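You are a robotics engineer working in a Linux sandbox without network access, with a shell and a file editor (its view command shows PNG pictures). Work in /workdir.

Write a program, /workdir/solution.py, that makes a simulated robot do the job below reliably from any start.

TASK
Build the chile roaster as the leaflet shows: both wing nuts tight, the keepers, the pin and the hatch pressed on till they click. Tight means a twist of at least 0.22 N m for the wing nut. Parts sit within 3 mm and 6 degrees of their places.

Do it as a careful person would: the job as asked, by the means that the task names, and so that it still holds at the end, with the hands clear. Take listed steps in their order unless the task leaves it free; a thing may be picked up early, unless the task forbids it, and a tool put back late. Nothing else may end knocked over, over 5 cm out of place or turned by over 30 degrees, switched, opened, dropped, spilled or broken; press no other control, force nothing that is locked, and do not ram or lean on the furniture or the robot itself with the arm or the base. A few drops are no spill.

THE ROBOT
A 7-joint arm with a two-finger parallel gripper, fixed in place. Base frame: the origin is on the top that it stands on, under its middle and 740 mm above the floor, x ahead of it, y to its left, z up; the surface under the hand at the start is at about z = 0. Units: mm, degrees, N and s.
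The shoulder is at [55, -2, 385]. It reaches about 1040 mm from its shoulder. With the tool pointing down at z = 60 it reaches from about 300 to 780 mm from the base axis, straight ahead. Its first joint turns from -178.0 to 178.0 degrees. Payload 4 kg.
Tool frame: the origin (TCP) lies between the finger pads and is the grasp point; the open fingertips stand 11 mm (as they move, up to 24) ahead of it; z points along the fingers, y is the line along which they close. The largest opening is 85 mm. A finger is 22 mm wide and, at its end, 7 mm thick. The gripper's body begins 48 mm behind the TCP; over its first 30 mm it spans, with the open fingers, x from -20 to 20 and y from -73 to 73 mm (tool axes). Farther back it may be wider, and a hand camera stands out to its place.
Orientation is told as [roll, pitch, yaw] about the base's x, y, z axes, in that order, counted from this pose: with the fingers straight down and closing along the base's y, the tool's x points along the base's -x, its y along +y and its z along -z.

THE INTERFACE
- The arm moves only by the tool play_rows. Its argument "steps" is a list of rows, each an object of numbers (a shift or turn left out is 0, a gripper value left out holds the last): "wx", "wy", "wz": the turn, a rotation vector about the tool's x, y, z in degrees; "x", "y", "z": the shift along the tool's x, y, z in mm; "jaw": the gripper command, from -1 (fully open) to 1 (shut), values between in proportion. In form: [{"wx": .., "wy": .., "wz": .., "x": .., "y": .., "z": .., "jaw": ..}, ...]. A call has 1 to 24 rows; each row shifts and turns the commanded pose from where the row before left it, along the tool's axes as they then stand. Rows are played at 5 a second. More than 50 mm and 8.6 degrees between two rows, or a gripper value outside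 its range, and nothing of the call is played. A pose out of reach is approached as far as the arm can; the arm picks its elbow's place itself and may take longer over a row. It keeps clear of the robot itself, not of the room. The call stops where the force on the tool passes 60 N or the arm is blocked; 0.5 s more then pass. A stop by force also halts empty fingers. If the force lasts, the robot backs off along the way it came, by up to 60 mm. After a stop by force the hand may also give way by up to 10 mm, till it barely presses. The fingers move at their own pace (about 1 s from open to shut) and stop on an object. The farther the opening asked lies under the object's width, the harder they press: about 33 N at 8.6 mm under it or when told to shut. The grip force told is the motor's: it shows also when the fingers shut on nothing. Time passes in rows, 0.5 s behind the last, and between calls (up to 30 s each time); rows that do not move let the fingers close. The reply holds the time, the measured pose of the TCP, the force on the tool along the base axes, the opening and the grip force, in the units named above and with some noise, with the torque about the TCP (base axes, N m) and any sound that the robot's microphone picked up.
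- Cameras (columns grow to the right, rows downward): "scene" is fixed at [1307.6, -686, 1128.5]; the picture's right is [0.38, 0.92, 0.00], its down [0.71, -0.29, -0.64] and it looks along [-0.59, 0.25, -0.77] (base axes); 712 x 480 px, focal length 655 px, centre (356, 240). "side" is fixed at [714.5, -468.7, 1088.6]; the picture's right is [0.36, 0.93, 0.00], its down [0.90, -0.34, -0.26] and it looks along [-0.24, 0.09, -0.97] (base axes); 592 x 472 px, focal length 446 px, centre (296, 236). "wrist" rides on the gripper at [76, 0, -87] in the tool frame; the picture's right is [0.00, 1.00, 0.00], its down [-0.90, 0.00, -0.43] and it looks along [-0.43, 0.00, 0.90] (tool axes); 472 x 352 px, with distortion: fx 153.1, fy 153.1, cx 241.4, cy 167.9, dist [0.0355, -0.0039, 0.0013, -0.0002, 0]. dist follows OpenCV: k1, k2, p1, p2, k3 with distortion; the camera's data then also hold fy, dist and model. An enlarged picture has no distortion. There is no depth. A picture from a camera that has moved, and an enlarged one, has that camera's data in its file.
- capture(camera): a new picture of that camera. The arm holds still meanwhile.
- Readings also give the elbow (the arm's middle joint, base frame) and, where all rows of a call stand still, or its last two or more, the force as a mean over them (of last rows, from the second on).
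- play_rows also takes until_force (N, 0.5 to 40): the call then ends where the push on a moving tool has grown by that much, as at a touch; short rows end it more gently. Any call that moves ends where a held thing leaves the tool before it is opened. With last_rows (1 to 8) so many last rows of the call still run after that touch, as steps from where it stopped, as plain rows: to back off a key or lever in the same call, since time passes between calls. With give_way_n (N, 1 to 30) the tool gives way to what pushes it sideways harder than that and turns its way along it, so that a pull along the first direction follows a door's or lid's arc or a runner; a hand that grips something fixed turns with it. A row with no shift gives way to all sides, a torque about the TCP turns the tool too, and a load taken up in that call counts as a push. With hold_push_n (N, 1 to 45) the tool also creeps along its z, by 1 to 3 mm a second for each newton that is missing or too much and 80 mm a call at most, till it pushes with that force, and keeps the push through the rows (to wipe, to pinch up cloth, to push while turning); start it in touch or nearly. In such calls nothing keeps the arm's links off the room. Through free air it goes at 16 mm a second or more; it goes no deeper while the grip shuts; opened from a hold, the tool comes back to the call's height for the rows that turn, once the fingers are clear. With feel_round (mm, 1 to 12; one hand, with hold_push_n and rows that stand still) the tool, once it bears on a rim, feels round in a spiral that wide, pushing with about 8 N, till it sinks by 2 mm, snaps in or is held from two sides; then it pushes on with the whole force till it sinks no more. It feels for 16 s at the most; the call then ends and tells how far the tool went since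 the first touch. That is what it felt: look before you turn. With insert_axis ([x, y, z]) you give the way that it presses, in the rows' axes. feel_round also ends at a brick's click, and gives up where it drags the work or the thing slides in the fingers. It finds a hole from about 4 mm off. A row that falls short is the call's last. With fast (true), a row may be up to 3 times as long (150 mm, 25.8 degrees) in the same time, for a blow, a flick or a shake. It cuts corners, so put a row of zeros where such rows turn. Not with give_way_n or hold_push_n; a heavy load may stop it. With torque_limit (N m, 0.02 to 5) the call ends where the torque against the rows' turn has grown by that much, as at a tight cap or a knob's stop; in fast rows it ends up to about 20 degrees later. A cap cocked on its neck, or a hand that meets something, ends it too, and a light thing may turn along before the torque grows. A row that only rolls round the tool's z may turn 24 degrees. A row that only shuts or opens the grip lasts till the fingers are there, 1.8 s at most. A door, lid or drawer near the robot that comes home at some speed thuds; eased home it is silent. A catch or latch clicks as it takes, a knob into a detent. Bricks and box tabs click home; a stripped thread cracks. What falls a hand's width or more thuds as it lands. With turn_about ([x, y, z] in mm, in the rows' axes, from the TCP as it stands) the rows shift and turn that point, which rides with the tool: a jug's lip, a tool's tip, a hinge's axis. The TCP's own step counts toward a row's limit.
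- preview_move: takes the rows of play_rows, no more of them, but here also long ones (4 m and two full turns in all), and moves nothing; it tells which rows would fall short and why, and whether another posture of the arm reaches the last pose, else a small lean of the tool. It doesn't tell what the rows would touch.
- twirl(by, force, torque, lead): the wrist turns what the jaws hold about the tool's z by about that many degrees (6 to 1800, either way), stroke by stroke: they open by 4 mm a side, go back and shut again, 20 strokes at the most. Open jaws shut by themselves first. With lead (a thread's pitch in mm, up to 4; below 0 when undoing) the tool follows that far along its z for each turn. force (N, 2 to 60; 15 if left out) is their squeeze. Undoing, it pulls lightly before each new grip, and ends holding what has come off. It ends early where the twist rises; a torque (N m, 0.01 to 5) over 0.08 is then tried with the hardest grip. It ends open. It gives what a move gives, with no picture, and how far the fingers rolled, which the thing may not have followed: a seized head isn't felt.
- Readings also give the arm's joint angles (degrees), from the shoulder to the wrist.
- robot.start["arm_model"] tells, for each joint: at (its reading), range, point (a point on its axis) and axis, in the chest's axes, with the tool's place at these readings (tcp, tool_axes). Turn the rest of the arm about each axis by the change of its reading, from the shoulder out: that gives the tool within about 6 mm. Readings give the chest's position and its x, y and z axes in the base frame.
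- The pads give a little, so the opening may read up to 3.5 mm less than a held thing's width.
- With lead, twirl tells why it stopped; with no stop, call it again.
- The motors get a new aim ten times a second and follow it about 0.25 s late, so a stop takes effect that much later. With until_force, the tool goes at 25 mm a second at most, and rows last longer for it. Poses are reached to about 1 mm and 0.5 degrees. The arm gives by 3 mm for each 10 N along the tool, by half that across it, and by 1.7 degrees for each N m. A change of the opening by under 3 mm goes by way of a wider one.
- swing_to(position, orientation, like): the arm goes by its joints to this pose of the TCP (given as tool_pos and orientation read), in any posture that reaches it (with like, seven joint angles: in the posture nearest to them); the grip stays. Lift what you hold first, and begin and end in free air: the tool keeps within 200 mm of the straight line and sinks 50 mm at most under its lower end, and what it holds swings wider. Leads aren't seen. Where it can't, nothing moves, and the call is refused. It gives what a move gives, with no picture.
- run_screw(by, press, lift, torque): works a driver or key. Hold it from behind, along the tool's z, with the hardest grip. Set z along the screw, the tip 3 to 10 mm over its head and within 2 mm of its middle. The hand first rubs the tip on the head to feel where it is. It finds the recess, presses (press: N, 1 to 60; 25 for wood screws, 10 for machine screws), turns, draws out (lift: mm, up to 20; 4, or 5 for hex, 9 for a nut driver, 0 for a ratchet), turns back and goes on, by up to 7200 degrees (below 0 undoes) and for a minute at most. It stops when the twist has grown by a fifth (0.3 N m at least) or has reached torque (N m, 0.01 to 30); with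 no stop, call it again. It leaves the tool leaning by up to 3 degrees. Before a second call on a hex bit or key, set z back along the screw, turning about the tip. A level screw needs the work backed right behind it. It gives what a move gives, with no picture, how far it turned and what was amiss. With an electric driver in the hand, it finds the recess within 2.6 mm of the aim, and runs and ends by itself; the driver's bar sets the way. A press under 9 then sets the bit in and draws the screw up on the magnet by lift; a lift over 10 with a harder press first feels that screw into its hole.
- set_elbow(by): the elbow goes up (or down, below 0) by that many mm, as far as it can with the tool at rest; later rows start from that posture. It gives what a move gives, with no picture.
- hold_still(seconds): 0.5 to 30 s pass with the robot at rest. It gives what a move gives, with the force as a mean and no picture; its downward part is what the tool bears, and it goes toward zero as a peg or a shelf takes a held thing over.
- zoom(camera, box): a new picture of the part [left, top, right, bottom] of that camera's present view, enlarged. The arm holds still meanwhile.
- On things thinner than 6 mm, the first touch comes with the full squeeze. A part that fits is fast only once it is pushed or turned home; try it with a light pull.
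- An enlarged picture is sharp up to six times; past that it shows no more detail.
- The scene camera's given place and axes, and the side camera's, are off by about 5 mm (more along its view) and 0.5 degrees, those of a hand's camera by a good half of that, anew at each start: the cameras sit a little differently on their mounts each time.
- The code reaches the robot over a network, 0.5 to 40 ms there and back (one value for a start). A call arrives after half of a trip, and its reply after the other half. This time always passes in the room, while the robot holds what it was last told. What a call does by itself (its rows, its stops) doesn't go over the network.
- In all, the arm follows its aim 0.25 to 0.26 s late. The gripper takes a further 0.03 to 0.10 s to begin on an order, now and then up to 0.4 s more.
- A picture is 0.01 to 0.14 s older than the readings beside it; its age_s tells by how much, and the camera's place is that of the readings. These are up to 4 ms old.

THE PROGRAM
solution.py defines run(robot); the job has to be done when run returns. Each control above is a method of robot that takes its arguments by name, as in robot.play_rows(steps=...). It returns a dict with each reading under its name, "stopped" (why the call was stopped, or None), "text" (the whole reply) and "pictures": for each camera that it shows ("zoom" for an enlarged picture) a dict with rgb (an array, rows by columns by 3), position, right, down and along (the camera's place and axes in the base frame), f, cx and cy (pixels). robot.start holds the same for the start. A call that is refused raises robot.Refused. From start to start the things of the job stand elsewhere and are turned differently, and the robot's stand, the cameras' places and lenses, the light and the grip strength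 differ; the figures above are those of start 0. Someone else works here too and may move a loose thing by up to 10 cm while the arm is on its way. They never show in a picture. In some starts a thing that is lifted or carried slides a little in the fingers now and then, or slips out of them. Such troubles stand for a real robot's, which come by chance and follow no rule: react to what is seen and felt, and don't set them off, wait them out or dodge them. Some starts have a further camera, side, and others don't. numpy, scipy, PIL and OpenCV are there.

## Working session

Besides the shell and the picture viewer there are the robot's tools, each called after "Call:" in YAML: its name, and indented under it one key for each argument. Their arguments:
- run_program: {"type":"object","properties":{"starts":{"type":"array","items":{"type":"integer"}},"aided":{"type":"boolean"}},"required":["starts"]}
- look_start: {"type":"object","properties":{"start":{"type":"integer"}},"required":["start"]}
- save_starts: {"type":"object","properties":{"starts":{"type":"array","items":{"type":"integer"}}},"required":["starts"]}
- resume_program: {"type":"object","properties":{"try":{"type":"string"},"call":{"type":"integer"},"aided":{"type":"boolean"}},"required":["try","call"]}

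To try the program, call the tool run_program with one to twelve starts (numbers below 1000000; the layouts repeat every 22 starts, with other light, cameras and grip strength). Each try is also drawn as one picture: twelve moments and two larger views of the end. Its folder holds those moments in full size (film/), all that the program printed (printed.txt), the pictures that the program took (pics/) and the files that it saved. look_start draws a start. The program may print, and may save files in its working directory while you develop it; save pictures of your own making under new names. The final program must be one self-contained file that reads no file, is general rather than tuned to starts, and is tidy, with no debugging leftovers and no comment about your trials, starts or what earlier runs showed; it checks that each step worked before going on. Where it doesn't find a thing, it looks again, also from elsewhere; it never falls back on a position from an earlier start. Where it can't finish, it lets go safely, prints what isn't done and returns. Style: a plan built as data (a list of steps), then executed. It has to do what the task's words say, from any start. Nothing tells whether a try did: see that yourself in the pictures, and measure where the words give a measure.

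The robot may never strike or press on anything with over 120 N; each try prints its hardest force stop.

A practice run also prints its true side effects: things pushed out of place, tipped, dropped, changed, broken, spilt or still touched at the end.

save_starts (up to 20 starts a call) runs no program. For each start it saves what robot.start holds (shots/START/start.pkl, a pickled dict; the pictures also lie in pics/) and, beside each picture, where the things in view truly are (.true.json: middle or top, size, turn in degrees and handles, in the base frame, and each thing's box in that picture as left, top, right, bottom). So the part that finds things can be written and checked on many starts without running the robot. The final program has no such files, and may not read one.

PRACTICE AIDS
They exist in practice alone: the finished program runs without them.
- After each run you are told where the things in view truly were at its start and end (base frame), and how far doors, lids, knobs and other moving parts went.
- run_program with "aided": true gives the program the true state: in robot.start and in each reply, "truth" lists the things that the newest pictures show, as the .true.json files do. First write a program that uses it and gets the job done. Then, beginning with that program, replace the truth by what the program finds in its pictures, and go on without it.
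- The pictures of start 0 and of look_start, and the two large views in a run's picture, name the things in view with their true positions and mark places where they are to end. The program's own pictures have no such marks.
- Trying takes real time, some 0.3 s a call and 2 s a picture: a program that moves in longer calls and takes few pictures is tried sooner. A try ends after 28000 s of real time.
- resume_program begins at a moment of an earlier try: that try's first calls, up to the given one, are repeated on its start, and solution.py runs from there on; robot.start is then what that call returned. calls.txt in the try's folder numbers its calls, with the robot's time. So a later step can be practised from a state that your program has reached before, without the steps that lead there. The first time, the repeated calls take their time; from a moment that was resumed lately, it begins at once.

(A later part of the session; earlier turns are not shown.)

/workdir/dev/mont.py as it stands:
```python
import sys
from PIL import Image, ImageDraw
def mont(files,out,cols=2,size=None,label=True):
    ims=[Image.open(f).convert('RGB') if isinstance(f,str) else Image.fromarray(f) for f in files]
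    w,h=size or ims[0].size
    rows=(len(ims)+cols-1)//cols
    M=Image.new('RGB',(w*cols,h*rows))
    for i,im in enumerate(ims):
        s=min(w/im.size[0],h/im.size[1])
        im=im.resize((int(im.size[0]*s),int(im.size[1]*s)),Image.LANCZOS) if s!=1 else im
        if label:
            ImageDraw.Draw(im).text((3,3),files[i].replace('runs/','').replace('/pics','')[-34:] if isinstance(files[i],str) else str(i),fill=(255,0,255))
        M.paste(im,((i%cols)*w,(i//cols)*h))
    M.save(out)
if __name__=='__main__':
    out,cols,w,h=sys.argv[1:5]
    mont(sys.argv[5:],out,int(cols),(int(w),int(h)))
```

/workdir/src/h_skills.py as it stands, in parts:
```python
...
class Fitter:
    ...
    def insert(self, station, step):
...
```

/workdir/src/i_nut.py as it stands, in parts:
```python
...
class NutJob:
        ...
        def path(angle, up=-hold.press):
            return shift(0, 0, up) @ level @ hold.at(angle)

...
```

```bash
cd /workdir && cat runs/038_start91/log.txt | grep -v " spot \| closer " | cut -c1-190 | tail -n +6
```

```text
84 fit4 upright d [-0.45 -0.38 0] r [0.01 0.04 -0.09] sup 0.99 279
90 gripped 5.8 5.8 [-0.07 0.09 -0.29] [0.02 -0.11 -0.05]
105 fit5 build d [0.1 0.24 0] r [0 -0 0.08] sup 0.91 660
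105 fit6 upright d [0.87 -0.43 -0.33] r [-0.1 0.25 -0] sup 0.89 772
109 over (20.64 [0.63 -0.2 0])
112 pushed 4 (0.54 [0.52 0.45 -0]) [-1 -1 0.2] 5.8  the force on the tool changed b ()
117 fit7 build d [-0.05 -0.13 -0] r [0 0 -0.01] sup 0.92 718
117 fit8 upright d [0.2 0.25 0.18] r [-0.2 0.16 -0.04] sup 0.92 964
117 sits 0.5 0.25 ()
117 CHECKPOINT right upright 116.7 cpu 80 rss 296
117 route upright 3.96 lean 45.03 44.97 5.8 30 True
124 fit9 upright d [0.08 0.88 -0] r [-0.02 0.07 0.04] sup 0.98 261
130 gripped 6 5.8 [0.04 0.16 -0.86] [0.15 0.18 0.25]
150 fit10 build d [-0.54 -0.29 0] r [-0 0 0.01] sup 0.99 335
150 fit11 upright d [-1.03 -0.14 -1.43] r [0.14 0.06 -0.07] sup 0.85 717
154 over (21.61 [-0.06 -0.3 0])
156 pushed 4 (0.26 [0.33 0.34 -0]) [-0.3 -0.6 -0.5] 6  the force on the tool changed b ()
162 fit12 build d [0.25 -0.11 -0] r [0 -0 -0.02] sup 0.98 537
162 fit13 upright d [0.67 0.38 0.17] r [-0.16 -0.03 -0.1] sup 0.91 1007
162 sits 0.64 0.16 ()
162 CHECKPOINT left wing nut 161.7 cpu 83 rss 296
162 route nut 1.16 lean 0 0.03 14 22 True
173 fit14 nut d [-0.16 -0.12 0] r [-0.01 0 0.55] sup 0.93 136
178 gripped 14.9 14 [-0.54 -0.03 0.79] [-0.3 0.1 0.04]
189 fit15 build d [0.3 1.13 -0] r [-0 0 0.03] sup 0.89 662
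189 fit16 nut d [0.74 -0.02 -0.4] r [-0.19 -0.34 0.65] sup 0.99 213
192 over (11.28 [0.15 0.48 -0])
194 pushed 4 (5.38 [0.25 0.48 -0]) [-0.6 -0.1 0.9] 14.9 the force on the tool changed by ()
212 felt (-1.1 [-0.8 -0.35 0]) [-0.62 -0.07 7.27] None ()
217 fit17 build d [0.14 -0.24 0] r [-0 -0 -0.3] sup 0.87 940
217 fit18 nut d [-0.17 -0.95 -0] r [-1.85 -0.57 -2.86] sup 0.97 332
217 sits 0.26 1.93 ()
217 CHECKPOINT right wing nut 217.2 cpu 85 rss 296
217 route nut 1.66 lean 0.02 0.03 14 22 True
224 fit19 nut d [-0.37 -0.03 -0] r [0.01 0 1.24] sup 0.99 136
229 gripped 14.9 14 [-0.95 -0.31 -0.62] [0.14 -0.08 0.41]
242 fit20 build d [0.28 -0.78 0] r [-0 0 0] sup 0.92 353
242 fit21 nut d [0.19 -1.16 -0.47] r [-2.89 -1.3 3.45] sup 0.87 142
246 over (10.98 [0.18 -0.65 0])
247 pushed 4 (0.27 [-0.14 0.64 -0]) [0.6 0.8 -2.9] 14.3 the force on the tool changed by ()
252 fit22 build d [-0.1 0.54 0] r [0 0 -0.1] sup 0.91 1211
252 fit23 nut d [-0.39 0.76 -0.16] r [-1.3 0.35 -13.17] sup 0.97 281
252 sits 0.34 1.35 ()
252 CHECKPOINT flame spreader 252.3 cpu 88 rss 296
252 route spreader 1.44 lean 0.03 0.03 53.8 22 True
262 fit24 spreader d [-0.17 0.37 -0.01] r [-0.03 0 -0.03] sup 0.99 288
268 gripped 54 53.8 [-0.45 0.09 0.22] [-0.18 0.1 0.31]
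280 fit25 build d [-0.04 0.16 0] r [0 0 0.02] sup 0.91 1498
280 fit26 spreader d [1.46 0.46 0.06] r [-0.2 -0.1 -0.11] sup 1 594
284 over (14.37 [0.59 -0.45 0])
286 pushed 4 (0.27 [0.08 -0.55 0]) [0.6 -0.1 -2.1] 54 the force on the tool changed by ()
291 fit27 build d [-0.2 0.28 0] r [0 0 -0.03] sup 0.89 1555
291 fit28 spreader d [0.05 -0.02 -0.16] r [-0.34 0.3 -0.18] sup 1 647
291 sits 0.42 0.45 ()
291 CHECKPOINT drum 291.2 cpu 92 rss 296
291 route drum 0.18 lean 0.06 0.03 12.6 20 True
301 fit29 drum d [0.21 -0.15 0.01] r [0.08 -0.03 -0.07] sup 0.93 351
307 gripped 13 12.6 [0 0.63 0.8] [0.54 0.01 -0.03]
316 fit30 build d [0.28 -0.27 0] r [-0 -0 -0.01] sup 0.92 1794
316 fit31 drum d [0.67 -0.37 0.78] r [1.18 0.42 0.03] sup 0.96 746
320 over (27.82 [0.94 -0.49 0])
323 pushed 4 (1.12 [1.03 -0.36 0]) [-1.2 -0.1 -2.7] 13  the force on the tool changed b ()
328 fit32 build d [-0.05 0.04 0] r [0 -0 -0.12] sup 0.92 1855
328 fit33 drum d [0.71 -0.34 0.5] r [0.31 -0.02 -0.27] sup 0.97 869
328 sits 1 0.31 ()
328 CHECKPOINT left keeper 328.3 cpu 96 rss 296
328 route keeper 0.77 lean 0.02 0.03 43.8 22 True
336 fit34 keeper d [-0.13 0.64 0.02] r [-0.03 0.01 -0.43] sup 1 126
342 gripped 44.4 43.8 [-0.28 -0.06 1.47] [-0.06 0 0.15]
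351 fit35 build d [0.14 0.04 0] r [0 -0 -0.04] sup 0.93 521
351 fit36 keeper d [0.42 -0.01 0.03] r [-0.7 1.06 0.06] sup 0.93 219
354 over (14.44 [0.68 0.46 -0])
357 pushed 4 (-0.06 [-0.13 0.33 -0]) [-0.3 -0.1 -1] 44.4 the force on the tool changed by (snap)
362 fit37 build d [-0.08 0.05 0] r [0 -0 0.1] sup 0.81 690
362 fit38 keeper d [0.3 0.35 0.94] r [0.09 -0.45 -0.36] sup 1 273
362 sits 1.02 0.46 (snap)
362 CHECKPOINT right keeper 361.7 cpu 99 rss 296
362 route keeper 0.77 lean 0.07 0.03 43.8 22 True
369 fit39 keeper d [-0.97 0.44 0.03] r [-0.03 0.01 -0.14] sup 1 126
375 gripped 43.9 43.8 [-0.45 0.14 0.23] [-0.29 0.09 -0.01]
385 fit40 build d [0.1 -0.48 0] r [0 -0 0.03] sup 0.89 239
385 fit41 keeper d [-0.31 -0.52 -0.79] r [-0.44 -0.35 0.16] sup 0.99 190
388 over (15.15 [0.7 -0.22 0])
390 pushed 4 (0.85 [0.24 0.32 -0]) [-0.5 -0.1 -2.2] 43.9 the force on the tool changed by (snap)
396 fit42 build d [0.14 -0.29 0] r [-0 0 -0.03] sup 0.79 336
396 fit43 keeper d [0.17 -0.12 0.24] r [0.56 0.53 0.1] sup 0.98 231
396 sits 0.27 0.77 (snap)
396 CHECKPOINT crank 395.8 cpu 101 rss 296
398 fit44 build d [-0.32 0.41 0] r [0 0 -0.01] sup 0.93 1953
398 fit45 drum d [-0.55 -0.37 0] r [1.64 0 -0.1] sup 0.72 975
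398 route crank 1.99 lean 14.91 15.1 22.2 22 True
408 fit46 crank d [-0.35 -0.62 0.01] r [-0.1 -0.03 -0.38] sup 1 93
413 gripped 22.1 22.2 [-0.31 -0.42 0.34] [0.06 0.16 0.2]
424 fit47 build d [-0.2 -0.2 0] r [-0 0 -0.01] sup 0.97 186
424 fit48 crank d [1.73 0.18 3.15] r [-0.26 4.67 0.14] sup 0.77 229
428 over (37.62 [-0.02 -0.29 -0.17])
429 pushed 3 (31.41 [0.04 0.49 -0.32]) [-0.6 0.3 -1.3] 22.1 the force on the tool changed by ()
429 slid (31.41 [0.04 0.49 -0.32])
432 fit49 build d [0.04 -0.07 0] r [-0 0 -0.02] sup 0.99 183
432 fit50 crank d [0.67 0.32 -0.77] r [0.07 -0.08 -0.02] sup 0.91 228
435 over (38.2 [-0.03 -0.33 -0.18])
439 pushed 3 (0.57 [-0.12 -1.43 0.51]) [-0.6 0 -0.5] 22.1 None ()
441 slid (-0.48 [-0.07 -0.84 0.31])
446 fit51 build d [-0.11 0.1 0] r [-0 -0 0.07] sup 0.94 944
446 fit52 crank d [1.31 -1.44 -0.85] r [-0.73 -4.8 -0.44] sup 0.94 235
446 sits 2.16 4.83 ()
446 CHECKPOINT linch pin 446.4 cpu 105 rss 296
449 fit53 build d [0.52 0.11 0] r [-0 0 -0.06] sup 0.93 2127
449 fit54 drum d [-0.25 0.73 0.1] r [0.73 0 0.04] sup 0.95 916
449 route pin 1.34 lean 0.02 2.39 14 22 True
457 fit55 pin d [-0.51 -0.27 0] r [-0.02 0 -0.04] sup 1 55
462 gripped 13.9 14 [0.42 -0.01 -0.02] [-0.01 -0.04 0.01]
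479 fit56 build d [-0.09 -0.23 0] r [-0 0 0.02] sup 0.86 461
479 fit57 pin d [-0.87 -0.85 -1.27] r [0.85 0.21 0.02] sup 0.97 150
482 over (17.99 [-0.02 -0.55 0.02])
484 pushed 4 (5.79 [0.13 -0.21 0.01]) [-0.1 0.9 -2.1] 13.7 the force on the tool changed by ()
486 felt (0.59 [0.33 0.03 -0]) [-1.25 -0.84 4.81] stopped in row 5: it sank and bears again, or is held from two sides; the commanded pose is now the measured o (snap)
492 fit58 build d [-0.03 -0 0] r [-0 0 0.02] sup 0.88 588
492 fit59 pin d [0.19 0.04 0.65] r [0.28 0.7 -0.07] sup 0.94 125
492 sits 0.69 0.75 (snap)
492 CHECKPOINT hatch 491.7 cpu 110 rss 296
494 fit60 build d [0.11 0.17 0] r [0 0 -0.01] sup 0.94 1924
494 fit61 drum d [-0.22 0.02 0.05] r [-1.07 0.01 -0.05] sup 0.94 870
494 route hatch 1.01 lean 0.02 1.32 20 22 True
510 fit62 hatch d [0.39 0.78 -0.03] r [0.01 -0.02 -0.05] sup 1 204
515 gripped 19.9 20 [0.03 0.74 -0.19] [0.08 -0.18 0.14]
528 fit63 build d [-0.37 0.34 0] r [0 0 -0.02] sup 0.91 728
528 fit64 hatch d [-1.1 -0.13 -0.81] r [-0.28 0.28 -4.22] sup 0.99 345
532 over (10.66 [0.35 0.03 -0])
533 pushed 4 (1.25 [-0.57 0.2 -0]) [-1.2 1.2 -2.5] 19.7 the force on the tool changed by (snap)
539 fit65 build d [0.08 0.08 0] r [0 0 -0.02] sup 0.92 800
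539 fit66 hatch d [-0.2 -0.05 1.31] r [-3.85 0.11 0.71] sup 0.97 416
539 sits 1.35 3.85 (snap)
```

```bash
cd /workdir && awk '/CHECKPOINT crank/{p=1} p' runs/038_start93/log.txt | grep -v " spot \| closer " | cut -c1-190 | head -70
```

```text
434 CHECKPOINT crank 433.6 cpu 113 rss 299
436 fit56 build d [0.24 0.43 -0] r [-0 -0 0.41] sup 0.9 1723
436 fit57 drum d [0 0.48 -0] r [3.95 -0 -0] sup 0.61 996
436 route crank 2.16 lean 14.94 15.36 22.2 22 True
444 fit58 crank d [-0.17 -0.85 0.01] r [-0.05 -0.03 -0.38] sup 1 91
449 gripped 21.8 22.2 [1.14 -0.53 -0.44] [0.15 0.09 -0.05]
459 fit59 build d [-0.86 -0.19 -0] r [0 0 -0.33] sup 0.81 460
459 fit60 crank d [-0.28 0.19 -1.14] r [-1.54 0.1 -0.59] sup 0.76 321
462 over (38.46 [-0 -0.16 -0.2])
464 pushed 3 (31.87 [0.01 0.79 0.02]) [-0.4 0.2 0.8] 21.8 the force on the tool changed by ()
464 slid (31.87 [0.01 0.79 0.02])
466 fit61 build d [0.05 -0.27 0] r [0 -0 -0.07] sup 0.97 480
466 fit62 crank d [0.1 0.28 0.15] r [0.56 -0.26 -0.2] sup 0.97 331
470 over (38.27 [-0 -0.47 0.24])
474 pushed 3 (0.06 [-0.01 -0.86 0.14]) [-0.4 0 -1.3] 21.8 None ()
476 slid (-0.53 [-0 -0.16 -0.06])
481 fit63 build d [0.04 -0.06 -0] r [0 -0 -0.05] sup 0.98 826
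481 fit64 crank d [2.89 1.03 -1.75] r [2.34 -5.08 -0.56] sup 0.95 190
481 sits 3.49 5.54 ()
481 CHECKPOINT linch pin 481.1 cpu 118 rss 299
483 fit65 build d [-0.38 0.25 0] r [0 0 0.32] sup 0.95 2068
483 fit66 drum d [-1.02 0 0.04] r [-2.71 -0 0.07] sup 0.9 1010
483 route pin 11.41 lean 30 59.86 14 22 True
493 fit67 pin d [0.35 0.46 -0.01] r [-0.01 -0.01 1] sup 0.94 96
498 gripped 13.7 14 [-0.21 0.21 -0.16] [-0.24 0.03 0.51]
514 fit68 build d [0.43 -0.6 -0] r [0 -0 -0.04] sup 0.98 488
514 fit69 pin d [-0.16 -0.24 0.46] r [0.39 -3.45 -0.66] sup 0.72 280
518 over (18.37 [-0.86 -0.2 0.01])
519 pushed 4 (17.91 [-0.39 0.01 0]) [-0.9 -0.3 -0.5] 13.7 the force on the tool changed by ()
525 felt (-8.91 [-2.35 0.33 -0]) [-1.35 0.09 3.79] stopped in row 5: it sank and bears again, or is held from two sides; the commanded pose is now the measured o ()
526 pushed 10 (-8.91 [-2.25 0.33 -0]) [0.1 -0.8 3] 13.7 None ()
526 pushed 16 (-9.6 [-1.85 0.68 -0.01]) [-1.1 -0.1 11.3] 13.7 None ()
528 pushed 26 (-17.41 [-1.18 2.17 -0.04]) [-1.7 -0.6 15.3] 13 None ()
532 fit70 build d [0.8 0.23 0] r [0 0 0.21] sup 0.98 501
532 fit71 pin d [-1.16 0.09 -3.35] r [-0.02 2.29 0.17] sup 0.44 259
532 fit72 pin d [-8.8 0.2 -2.68] r [0.03 -12.32 0.11] sup 0.43 285
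532 fit73 pin d [6.74 -0.09 -3.89] r [-0.11 17.32 0.58] sup 0.4 227
532 fit74 pin d [7.02 0.01 8.53] r [-0.87 -2.02 1.23] sup 0.39 261
532 fit75 pin d [0.27 0 7.62] r [-0.27 -18.3 -0.15] sup 0.34 281
532 fit76 pin d [12.31 -0.22 1.19] r [-0.63 10.44 0.76] sup 0.32 236
536 over (17.12 [-0.17 0.23 -0])
539 pushed 4 (-4.4 [0.8 0.73 -0.02]) [-0.3 0 1.3] 13 None ()
540 pushed 10 (-9.81 [0.52 0.22 -0.01]) [-0.1 -0.6 1.1] 13 None ()
540 pushed 16 (-12.32 [0.72 -0.02 -0]) [0.1 0.6 1.6] 13 None ()
542 pushed 26 (-15.04 [1.02 0.52 -0.01]) [-1.5 -0.8 11.7] 13 None ()
545 fit77 build d [-0.36 -0.09 0] r [0 0 -0.05] sup 0.97 495
545 fit78 pin d [-0.02 0.22 -0.57] r [0.23 -1 -0.21] sup 0.44 257
545 fit79 pin d [-6.91 0.25 -2.23] r [-0.12 -16.04 0.42] sup 0.49 274
545 fit80 pin d [6.39 -0.14 -1.12] r [-0.07 11.79 0.09] sup 0.41 231
545 fit81 pin d [6.5 0.01 5.06] r [-0.45 -1.58 0.63] sup 0.42 265
545 fit82 pin d [-1.1 0.38 0.84] r [0.04 -8.53 0.33] sup 0.45 259
545 fit83 pin d [12.52 0.07 4.82] r [-0.96 9.87 1.85] sup 0.32 243
550 over (16.96 [-0.13 -1.08 0.02])
552 pushed 4 (-4.28 [0.25 0.06 -0]) [-0.8 0 0.9] 13 None ()
553 pushed 10 (-7.99 [0.93 -0.18 0]) [-0.3 -0.4 4.6] 12.8 None ()
554 pushed 16 (-8.98 [-0.11 0.83 -0.02]) [-2.4 0.2 11.3] 12.8 None ()
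556 pushed 26 (-17.45 [1.14 0.88 -0.02]) [-0.9 -0.5 15.7] 9.2 None ()
558 SETBACK linch pin the pin doesn't go in
559 SETBACK linch pin there is no free way for the arm
561 SETBACK linch pin there is no free way for the arm
562 SETBACK linch pin there is no free way for the arm
564 SETBACK linch pin there is no free way for the arm
566 SETBACK linch pin there is no free way for the arm
568 SETBACK linch pin there is no free way for the arm
569 SETBACK linch pin there is no free way for the arm
```

```bash
cd /workdir/runs/038_start93 && python ../../dev/mont.py /tmp/m.jpg 1 1416 352 fit064.jpg fit069.jpg fit071.jpg fit078.jpg; tail -22 calls.txt | cut -c1-260
```

```text
378 541.8 s play_rows
379 544.2 s play_rows
380 545.3 s play_rows
381 545.3 s zoom
382 545.3 s zoom
383 545.3 s zoom
384 548.1 s play_rows
385 549.1 s play_rows
386 550.0 s play_rows
387 552.3 s play_rows
388 553.2 s play_rows
389 554.3 s play_rows
390 555.9 s play_rows
391 558.4 s play_rows
392 559.1 s play_rows
393 560.9 s play_rows
394 562.5 s play_rows
395 564.3 s play_rows
396 565.9 s play_rows
397 567.5 s play_rows
398 569.1 s play_rows
399 570.6 s play_rows
```

View /tmp/m.jpg

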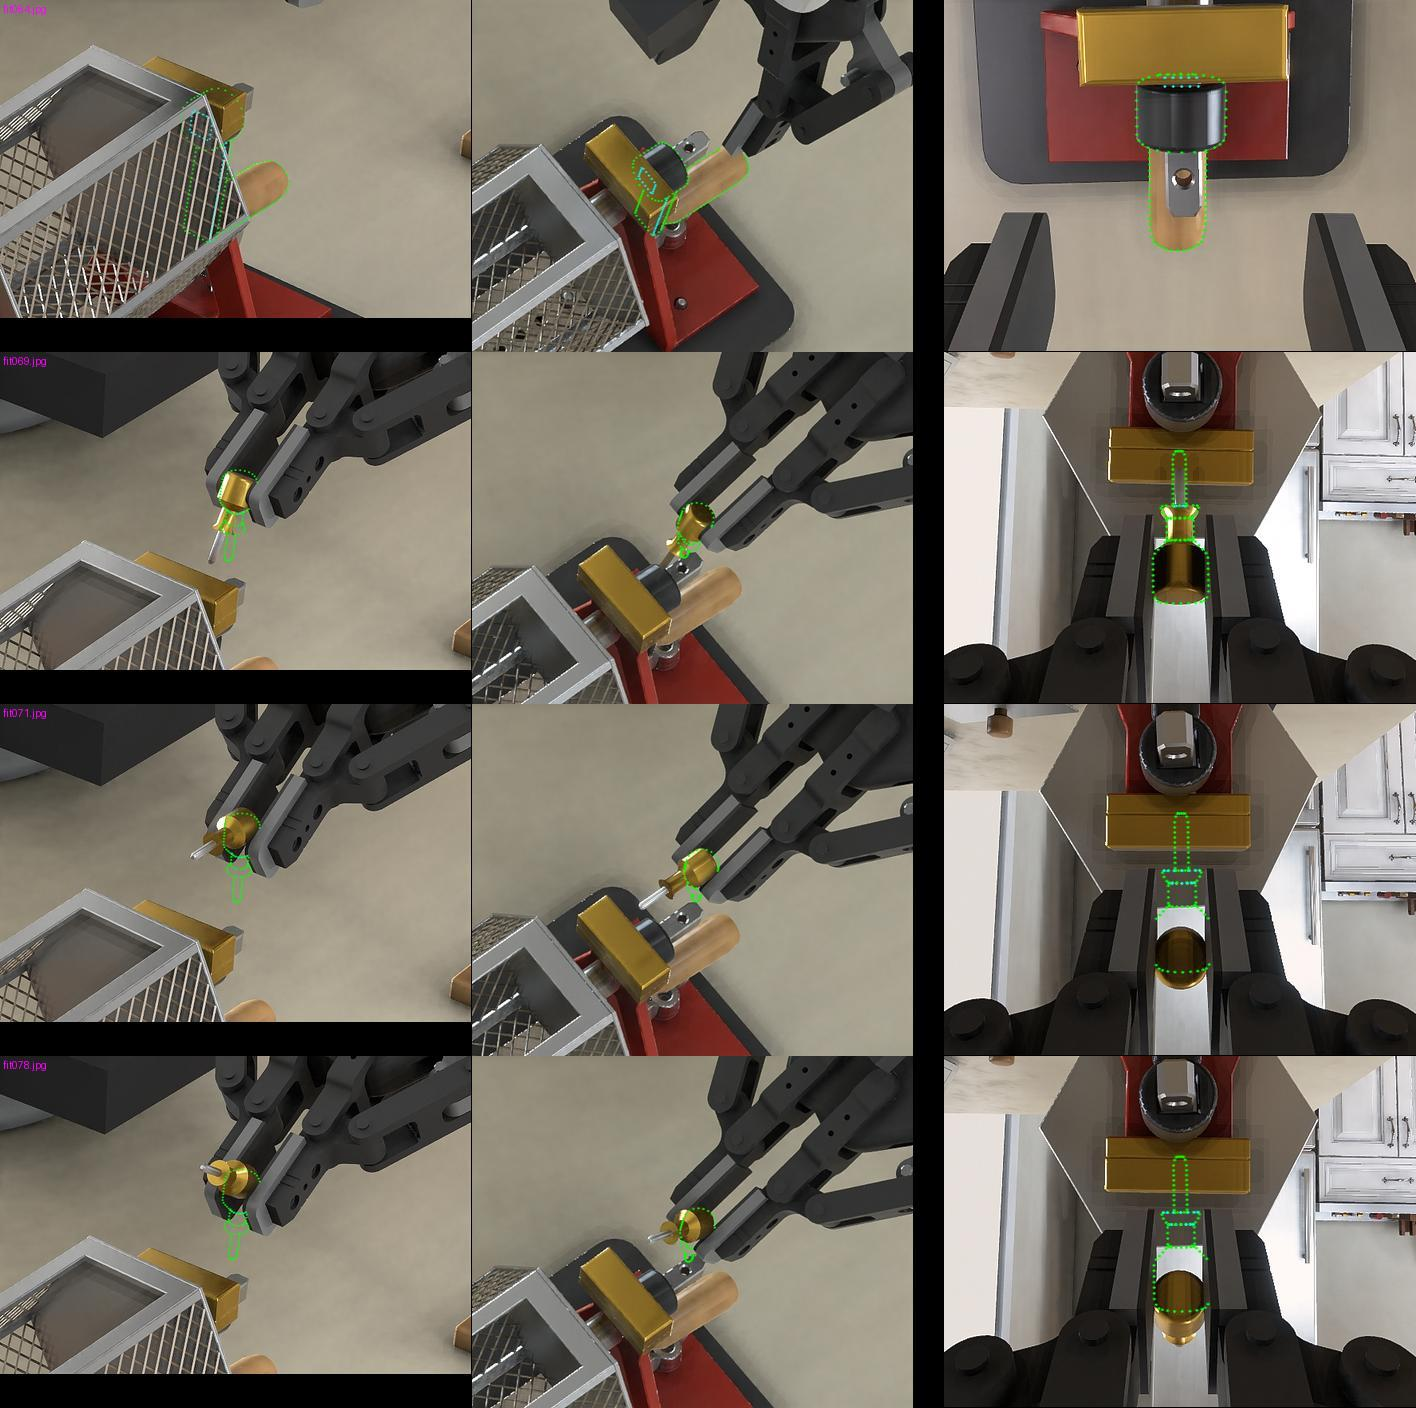

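```bash
cd /workdir && for s in 89 95 96 100; do echo == $s; awk '/CHECKPOINT linch/{p=1} p' runs/038_start$s/log.txt | grep -v " spot \| closer \| build " | cut -c1-150; done; echo == 90;  awk '/CHECKPOINT linch/{p=1} p' runs/038_start90/log.txt | grep -v " closer \| build \| r \[0 0 0\]\| r \[-*0 -*0 -*0\]" | cut -c1-170 | head -50
```

```text
== 89
788 CHECKPOINT linch pin 788.2 cpu 184 rss 327
791 fit132 drum d [-0.32 -0.02 -0] r [-0.22 0.01 -0.04] sup 0.95 902
791 route pin 1.34 lean 0 0.7 14 22 True
802 fit133 pin d [-0.51 -0.75 -0] r [-0.01 -0.01 0.02] sup 1 55
807 gripped 13.6 14 [-0.17 0.36 -0.79] [-0.1 -0.24 0.85]
816 fit135 pin d [-0.67 -0.5 -1] r [-0.97 -0.91 -0.17] sup 0.97 65
819 over (17.54 [-0.53 -0.28 0])
821 pushed 4 (5.93 [0.76 -0.84 0.01]) [1 -0.1 -0.6] 13.6 the force on the tool changed by ()
823 felt (1.43 [0.76 -0.29 0]) [0.06 -1.68 4.8] stopped in row 5: it sank and bears again, or is held from two sides; the commanded pose is now the me
829 fit137 pin d [0.4 -0.06 0.29] r [0.35 -0.68 -0.08] sup 0.95 150
829 sits 0.63 0.76 (snap)
829 CHECKPOINT hatch 829 cpu 189 rss 327
831 fit139 drum d [0.1 0.38 0.04] r [-0.52 0.01 -0.08] sup 0.89 974
831 route hatch 0.96 lean 0.08 0.19 20 22 True
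840 fit140 hatch d [0.52 0.32 -0.01] r [0.02 0 -0.11] sup 0.99 204
846 gripped 20 20 [0.83 -0.17 -0.29] [0.16 -0.33 0.45]
855 fit142 hatch d [0.68 -0.76 0.29] r [0.22 -0.37 -0.23] sup 0.91 412
859 over (11.69 [-0.21 -0.15 0])
861 pushed 4 (1.19 [0.34 -0.89 0]) [-0.3 -0.5 -0.8] 20 the force on the tool changed by (snap)
866 fit144 hatch d [0.19 0.05 1.06] r [-4.42 -0.61 -0.18] sup 0.9 393
866 sits 1.15 4.46 (snap)
== 95
569 CHECKPOINT linch pin 568.6 cpu 118 rss 351
571 fit68 drum d [-0.21 -0.36 0.03] r [-3.38 -0 -0.03] sup 0.97 984
571 route pin 1.34 lean 0.01 0.81 14 22 True
581 fit69 pin d [-0.14 0.03 0] r [-0 -0.01 0.05] sup 0.98 54
586 gripped 13.9 14 [-0.08 0.42 -0.61] [-0.02 0.1 0.19]
593 fit71 pin d [0.26 0.16 0.8] r [0.67 -0.37 0.11] sup 1 67
596 over (18.38 [-0.12 -0.76 -0.01])
598 pushed 4 (4.97 [-0.12 -0.16 -0]) [0.4 0.6 -2.2] 13.4 the force on the tool changed by ()
600 felt (0.36 [0.4 0.26 0.01]) [-1.03 -0.05 4.85] stopped in row 5: it sank and bears again, or is held from two sides; the commanded pose is now the
606 fit73 pin d [1.03 -0.14 0.35] r [-0.99 0.38 -0.06] sup 0.96 164
606 sits 1.16 1.06 (snap)
606 CHECKPOINT hatch 605.8 cpu 123 rss 351
608 fit75 drum d [-0.59 -0.15 0.03] r [0.67 0 -0.04] sup 0.94 877
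608 route hatch 0.88 lean 0.05 0.14 20 22 True
614 fit76 hatch d [-0.34 -0.08 -0.03] r [0.03 0.02 -0.1] sup 0.99 204
620 gripped 20 20 [0.27 0 -0.31] [0.04 0.02 0.31]
632 fit78 hatch d [-0.34 -0.23 0.01] r [-0.26 0.01 0.11] sup 0.99 507
636 over (11.46 [-0.07 -0.03 -0])
638 pushed 4 (1.56 [-0.08 0.24 0]) [0 0.9 -1.4] 20 the force on the tool changed by (snap)
643 fit80 hatch d [0.2 -0.06 1.24] r [-0.32 0.28 -0.12] sup 0.99 630
643 sits 1.24 0.43 (snap)
== 96
444 CHECKPOINT linch pin 443.9 cpu 107 rss 336
446 fit54 drum d [-2.11 -0.02 0.1] r [-1.69 -0 -0.13] sup 0.95 927
446 route pin 3.02 lean 0.01 1 14 22 True
458 fit55 pin d [0.26 0.28 0] r [-0 0 0.13] sup 1 28
463 gripped 13.6 14 [1.11 0.09 0.59] [-0.09 -0.01 0.01]
472 fit57 pin d [0.2 0.31 0.51] r [0.15 -0.7 0.1] sup 0.95 148
475 over (18.22 [-0.5 -0.39 0.01])
477 pushed 4 (5.79 [-0.2 -1.88 0.03]) [1.4 0.9 -1.8] 13.6 the force on the tool changed by ()
480 felt (0.04 [-0.47 -0.89 0.02]) [0.23 0.14 4.99] stopped in row 5: it sank and bears again, or is held from two sides; the commanded pose is now th
485 fit59 pin d [-0.3 -1.32 0.32] r [0.24 -0.37 -0.05] sup 0.95 110
485 sits 0.82 0.43 (snap)
485 CHECKPOINT hatch 484.8 cpu 111 rss 336
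487 fit61 drum d [0.32 -0.02 0.06] r [-0.13 0.01 0.11] sup 0.96 891
487 route hatch 0.88 lean 0.05 0.88 20 22 True
494 fit62 hatch d [0.27 -0.47 -0.01] r [0.03 -0.05 0.1] sup 1 204
500 gripped 19.9 20 [0.23 -0.91 0.06] [-0.19 0.03 0.42]
515 fit64 hatch d [-0.22 0.02 0.42] r [0.11 -0.36 -0.04] sup 0.98 356
519 over (12.06 [-0.1 0.03 -0])
521 pushed 4 (1.16 [-0.7 0.06 -0]) [-0.8 1 1.3] 19.9 the force on the tool changed by (snap)
526 fit66 hatch d [-0.19 0.83 0.41] r [-0.66 0.2 -0.23] sup 0.99 351
526 sits 0.99 0.7 (snap)
== 100
1046 CHECKPOINT linch pin 1046.1 cpu 214 rss 363
1053 fit184 drum d [-0.14 -0.17 0.02] r [2.49 -0 -0.02] sup 0.95 838
1053 route pin 1.34 lean 0.02 1.02 14 22 True
1068 fit185 pin d [-0.79 0.57 -0] r [0 -0.02 0.24] sup 0.98 55
1074 gripped 13.9 14 [0.72 -0.17 0.3] [-0.11 -0.09 0.14]
1084 fit187 pin d [-0.11 -0.47 -1.06] r [-0.81 -0.81 0.11] sup 0.95 115
1088 over (18.56 [0.98 0.57 0.01])
1090 pushed 4 (5.87 [0.34 0.05 0]) [0.6 0.4 -2.3] 13.9 the force on the tool changed by ()
1092 felt (1.46 [0.93 0.67 0.01]) [-0.6 -1.06 4.4] stopped in row 5: it sank and bears again, or is held from two sides; the commanded pose is now the
1097 fit189 pin d [0.56 0.61 0.77] r [-0.16 -0.85 0.05] sup 0.96 114
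1097 sits 1.11 0.86 (snap)
1097 CHECKPOINT hatch 1097.2 cpu 218 rss 363
1099 fit191 drum d [0.15 -0.28 -0.01] r [-1.18 0 -0.06] sup 0.91 885
1099 route hatch 0.89 lean 0.14 2.2 20 22 True
1107 fit192 hatch d [0.41 -0.11 -0.01] r [0.06 -0.04 0.05] sup 1 204
1112 gripped 19.9 20 [0.62 0.14 -0.41] [-0.12 -0.04 0.07]
1127 fit194 hatch d [0.2 -0.45 -0.1] r [1.04 -0.66 0.41] sup 0.94 340
1130 over (11.27 [0.66 -0.29 -0.01])
1132 pushed 4 (1.09 [0.23 -0.76 -0.03]) [1 0.6 -0.5] 19.9 the force on the tool changed by (snap)
1138 fit196 hatch d [-0.29 -2.51 0.68] r [-2.54 -0.05 0.48] sup 0.96 417
1138 sits 2.88 2.54 (snap)
== 90
466 CHECKPOINT linch pin 466.1 cpu 116 rss 309
468 fit65 drum d [-1.21 -0.23 0.04] r [1.57 -0.01 0.05] sup 0.91 902
468 route pin 25.83 lean 45.02 45 3.4 22 False
484 fit66 pin d [-0.73 -0.14 0.01] r [-0.01 0.02 0.82] sup 0.96 130
489 gripped 0 3.4 [-0.08 0.42 0.29] [-0.07 0.19 0.35]
490 SETBACK linch pin a move was stopped (stopped in row 3: the held thing left the tool; the commanded pose is now the measured one
501 spot pin 0.58 [261.69 472.33 18.6] [0 -0 -1]
501 spot pin 0.58 [261.69 472.33 18.6] [0 -0 -1]
512 CHECKPOINT linch pin 511.9 cpu 134 rss 309
518 fit71 drum d [-0.25 0.09 0.04] r [0.3 0 -0.01] sup 0.93 892
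518 route pin 25.83 lean 45.02 45 3.4 22 False
531 fit72 pin d [-0.61 0.08 0.01] r [-0.01 0.02 0.71] sup 0.98 130
536 gripped 0 3.4 [0.42 -0.63 -0.11] [-0.04 0.07 0.04]
549 SETBACK linch pin the pin slipped out
551 fit74 pin d [0.04 -0.09 -0.03] r [0 0.01 -0.05] sup 0 364
551 fit75 pin d [-0.03 -0.1 4.01] r [-0.02 -0.01 -0.1] sup 0 364
551 fit76 pin d [-0.13 -0.02 8.1] r [-0 -0 -0.2] sup 0 364
551 fit77 pin d [0.03 -0.07 -0.01] r [17.68 -17.66 0.02] sup 0 365
551 fit78 pin d [-0.02 -0.11 3.99] r [17.62 -17.73 -0.18] sup 0 365
551 fit79 pin d [-0.1 -0.04 8.07] r [17.62 -17.73 -0.21] sup 0 365
551 fit80 pin d [0.05 -0.1 -0.05] r [-17.69 17.68 0.03] sup 0 363
551 fit81 pin d [-0.02 -0.14 3.99] r [-17.66 17.71 -0.21] sup 0 363
551 fit82 pin d [-0.1 -0.02 8.08] r [-17.67 17.69 -0.18] sup 0 363
551 fit83 pin d [0.01 -0.06 -0.01] r [38.87 -38.9 -0.08] sup 0 359
551 fit84 pin d [-0.06 -0.1 4.03] r [38.82 -38.95 -0.12] sup 0 359
551 fit85 pin d [-0.14 0.01 8.1] r [38.81 -38.97 -0.2] sup 0 359
551 fit86 pin d [0.01 -0.09 -0.02] r [-38.87 38.91 -0.03] sup 0 364
551 fit87 pin d [-0.07 -0.11 4.03] r [-38.85 38.94 -0.16] sup 0 364
551 fit88 pin d [-0.14 0.02 8.1] r [-38.86 38.92 -0.11] sup 0 364
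551 fit89 pin d [0.04 -0.1 -0.03] r [63.61 -63.66 -0.05] sup 0 364
551 fit90 pin d [-0.03 -0.1 4.01] r [63.57 -63.7 -0.07] sup 0 364
551 fit91 pin d [-0.13 -0.02 8.1] r [63.52 -63.76 -0.16] sup 0 364
565 spot pin 0.56 [261.59 472.13 18.6] [-0 0 -1]
565 spot pin 0.56 [261.59 472.13 18.6] [-0 0 -1]
578 CHECKPOINT linch pin 577.7 cpu 153 rss 309
582 fit96 drum d [-0.14 0.27 0.02] r [-0.28 0.01 0.01] sup 0.97 585
582 route pin 26.02 lean 45.02 45 3.4 22 False
604 fit97 pin d [0.18 0.38 0] r [-0.02 0 0.42] sup 0.99 105
609 gripped 0.1 3.4 [-0.23 0.36 0.26] [-0.07 0.04 -0.05]
610 SETBACK linch pin a move was stopped (stopped in row 3: the held thing left the tool; the commanded pose is now the measured one
621 spot pin 0.6 [261.9 472.35 18.61] [-0 0 -1]
621 spot pin 0.6 [261.9 472.35 18.61] [-0 0 -1]
632 CHECKPOINT linch pin 632.2 cpu 168 rss 309
636 fit102 drum d [0.34 -0.16 0.03] r [0.45 0.01 0.02] sup 0.93 776
636 route pin 26.13 lean 44.99 45 3.4 22 False
653 fit103 pin d [-0.42 -0.53 0] r [-0.01 0 -0.09] sup 0.98 130
658 gripped 0.1 3.4 [-0.35 0.29 -0.13] [-0.15 0.09 0.09]
671 SETBACK linch pin the pin slipped out
673 fit105 pin d [0.08 0.12 -0] r [-0.01 -0.01 -0.42] sup 0 361
673 fit106 pin d [0 0.07 4.04] r [-0 -0 -0.08] sup 0 360
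```

```bash
cd /workdir/runs/038_start93 && grep -n zoom calls.txt | tail -14; ls pics | tail -20; python - <<'E'
import sys,glob; sys.path.insert(0,'/workdir/dev')
from mont import mont
f=sorted(glob.glob('pics/*.png'))
print(f[-10:])
mont(f[-10:-6],'/tmp/m.jpg',2,(950,700))
E
```

```text
339:339 481.1 s zoom
341:341 483.3 s zoom
342:342 483.3 s zoom
343:343 483.3 s zoom
348:348 492.6 s zoom
356:356 514.2 s zoom
357:357 514.2 s zoom
358:358 514.3 s zoom
369:369 531.6 s zoom
370:370 531.6 s zoom
371:371 531.6 s zoom
381:381 545.3 s zoom
382:382 545.3 s zoom
383:383 545.3 s zoom
385_zoom.json
385_zoom.png
394_zoom.json
394_zoom.png
395_zoom.json
395_zoom.png
396_zoom.json
396_zoom.png
407_zoom.json
407_zoom.png
408_zoom.json
408_zoom.png
409_zoom.json
409_zoom.png
420_zoom.json
420_zoom.png
421_zoom.json
421_zoom.png
422_zoom.json
422_zoom.png
['pics/385_zoom.png', 'pics/394_zoom.png', 'pics/395_zoom.png', 'pics/396_zoom.png', 'pics/407_zoom.png', 'pics/408_zoom.png', 'pics/409_zoom.png', 'pics/420_zoom.png', 'pics/421_zoom.png', 'pics/422_zoom.png']
```

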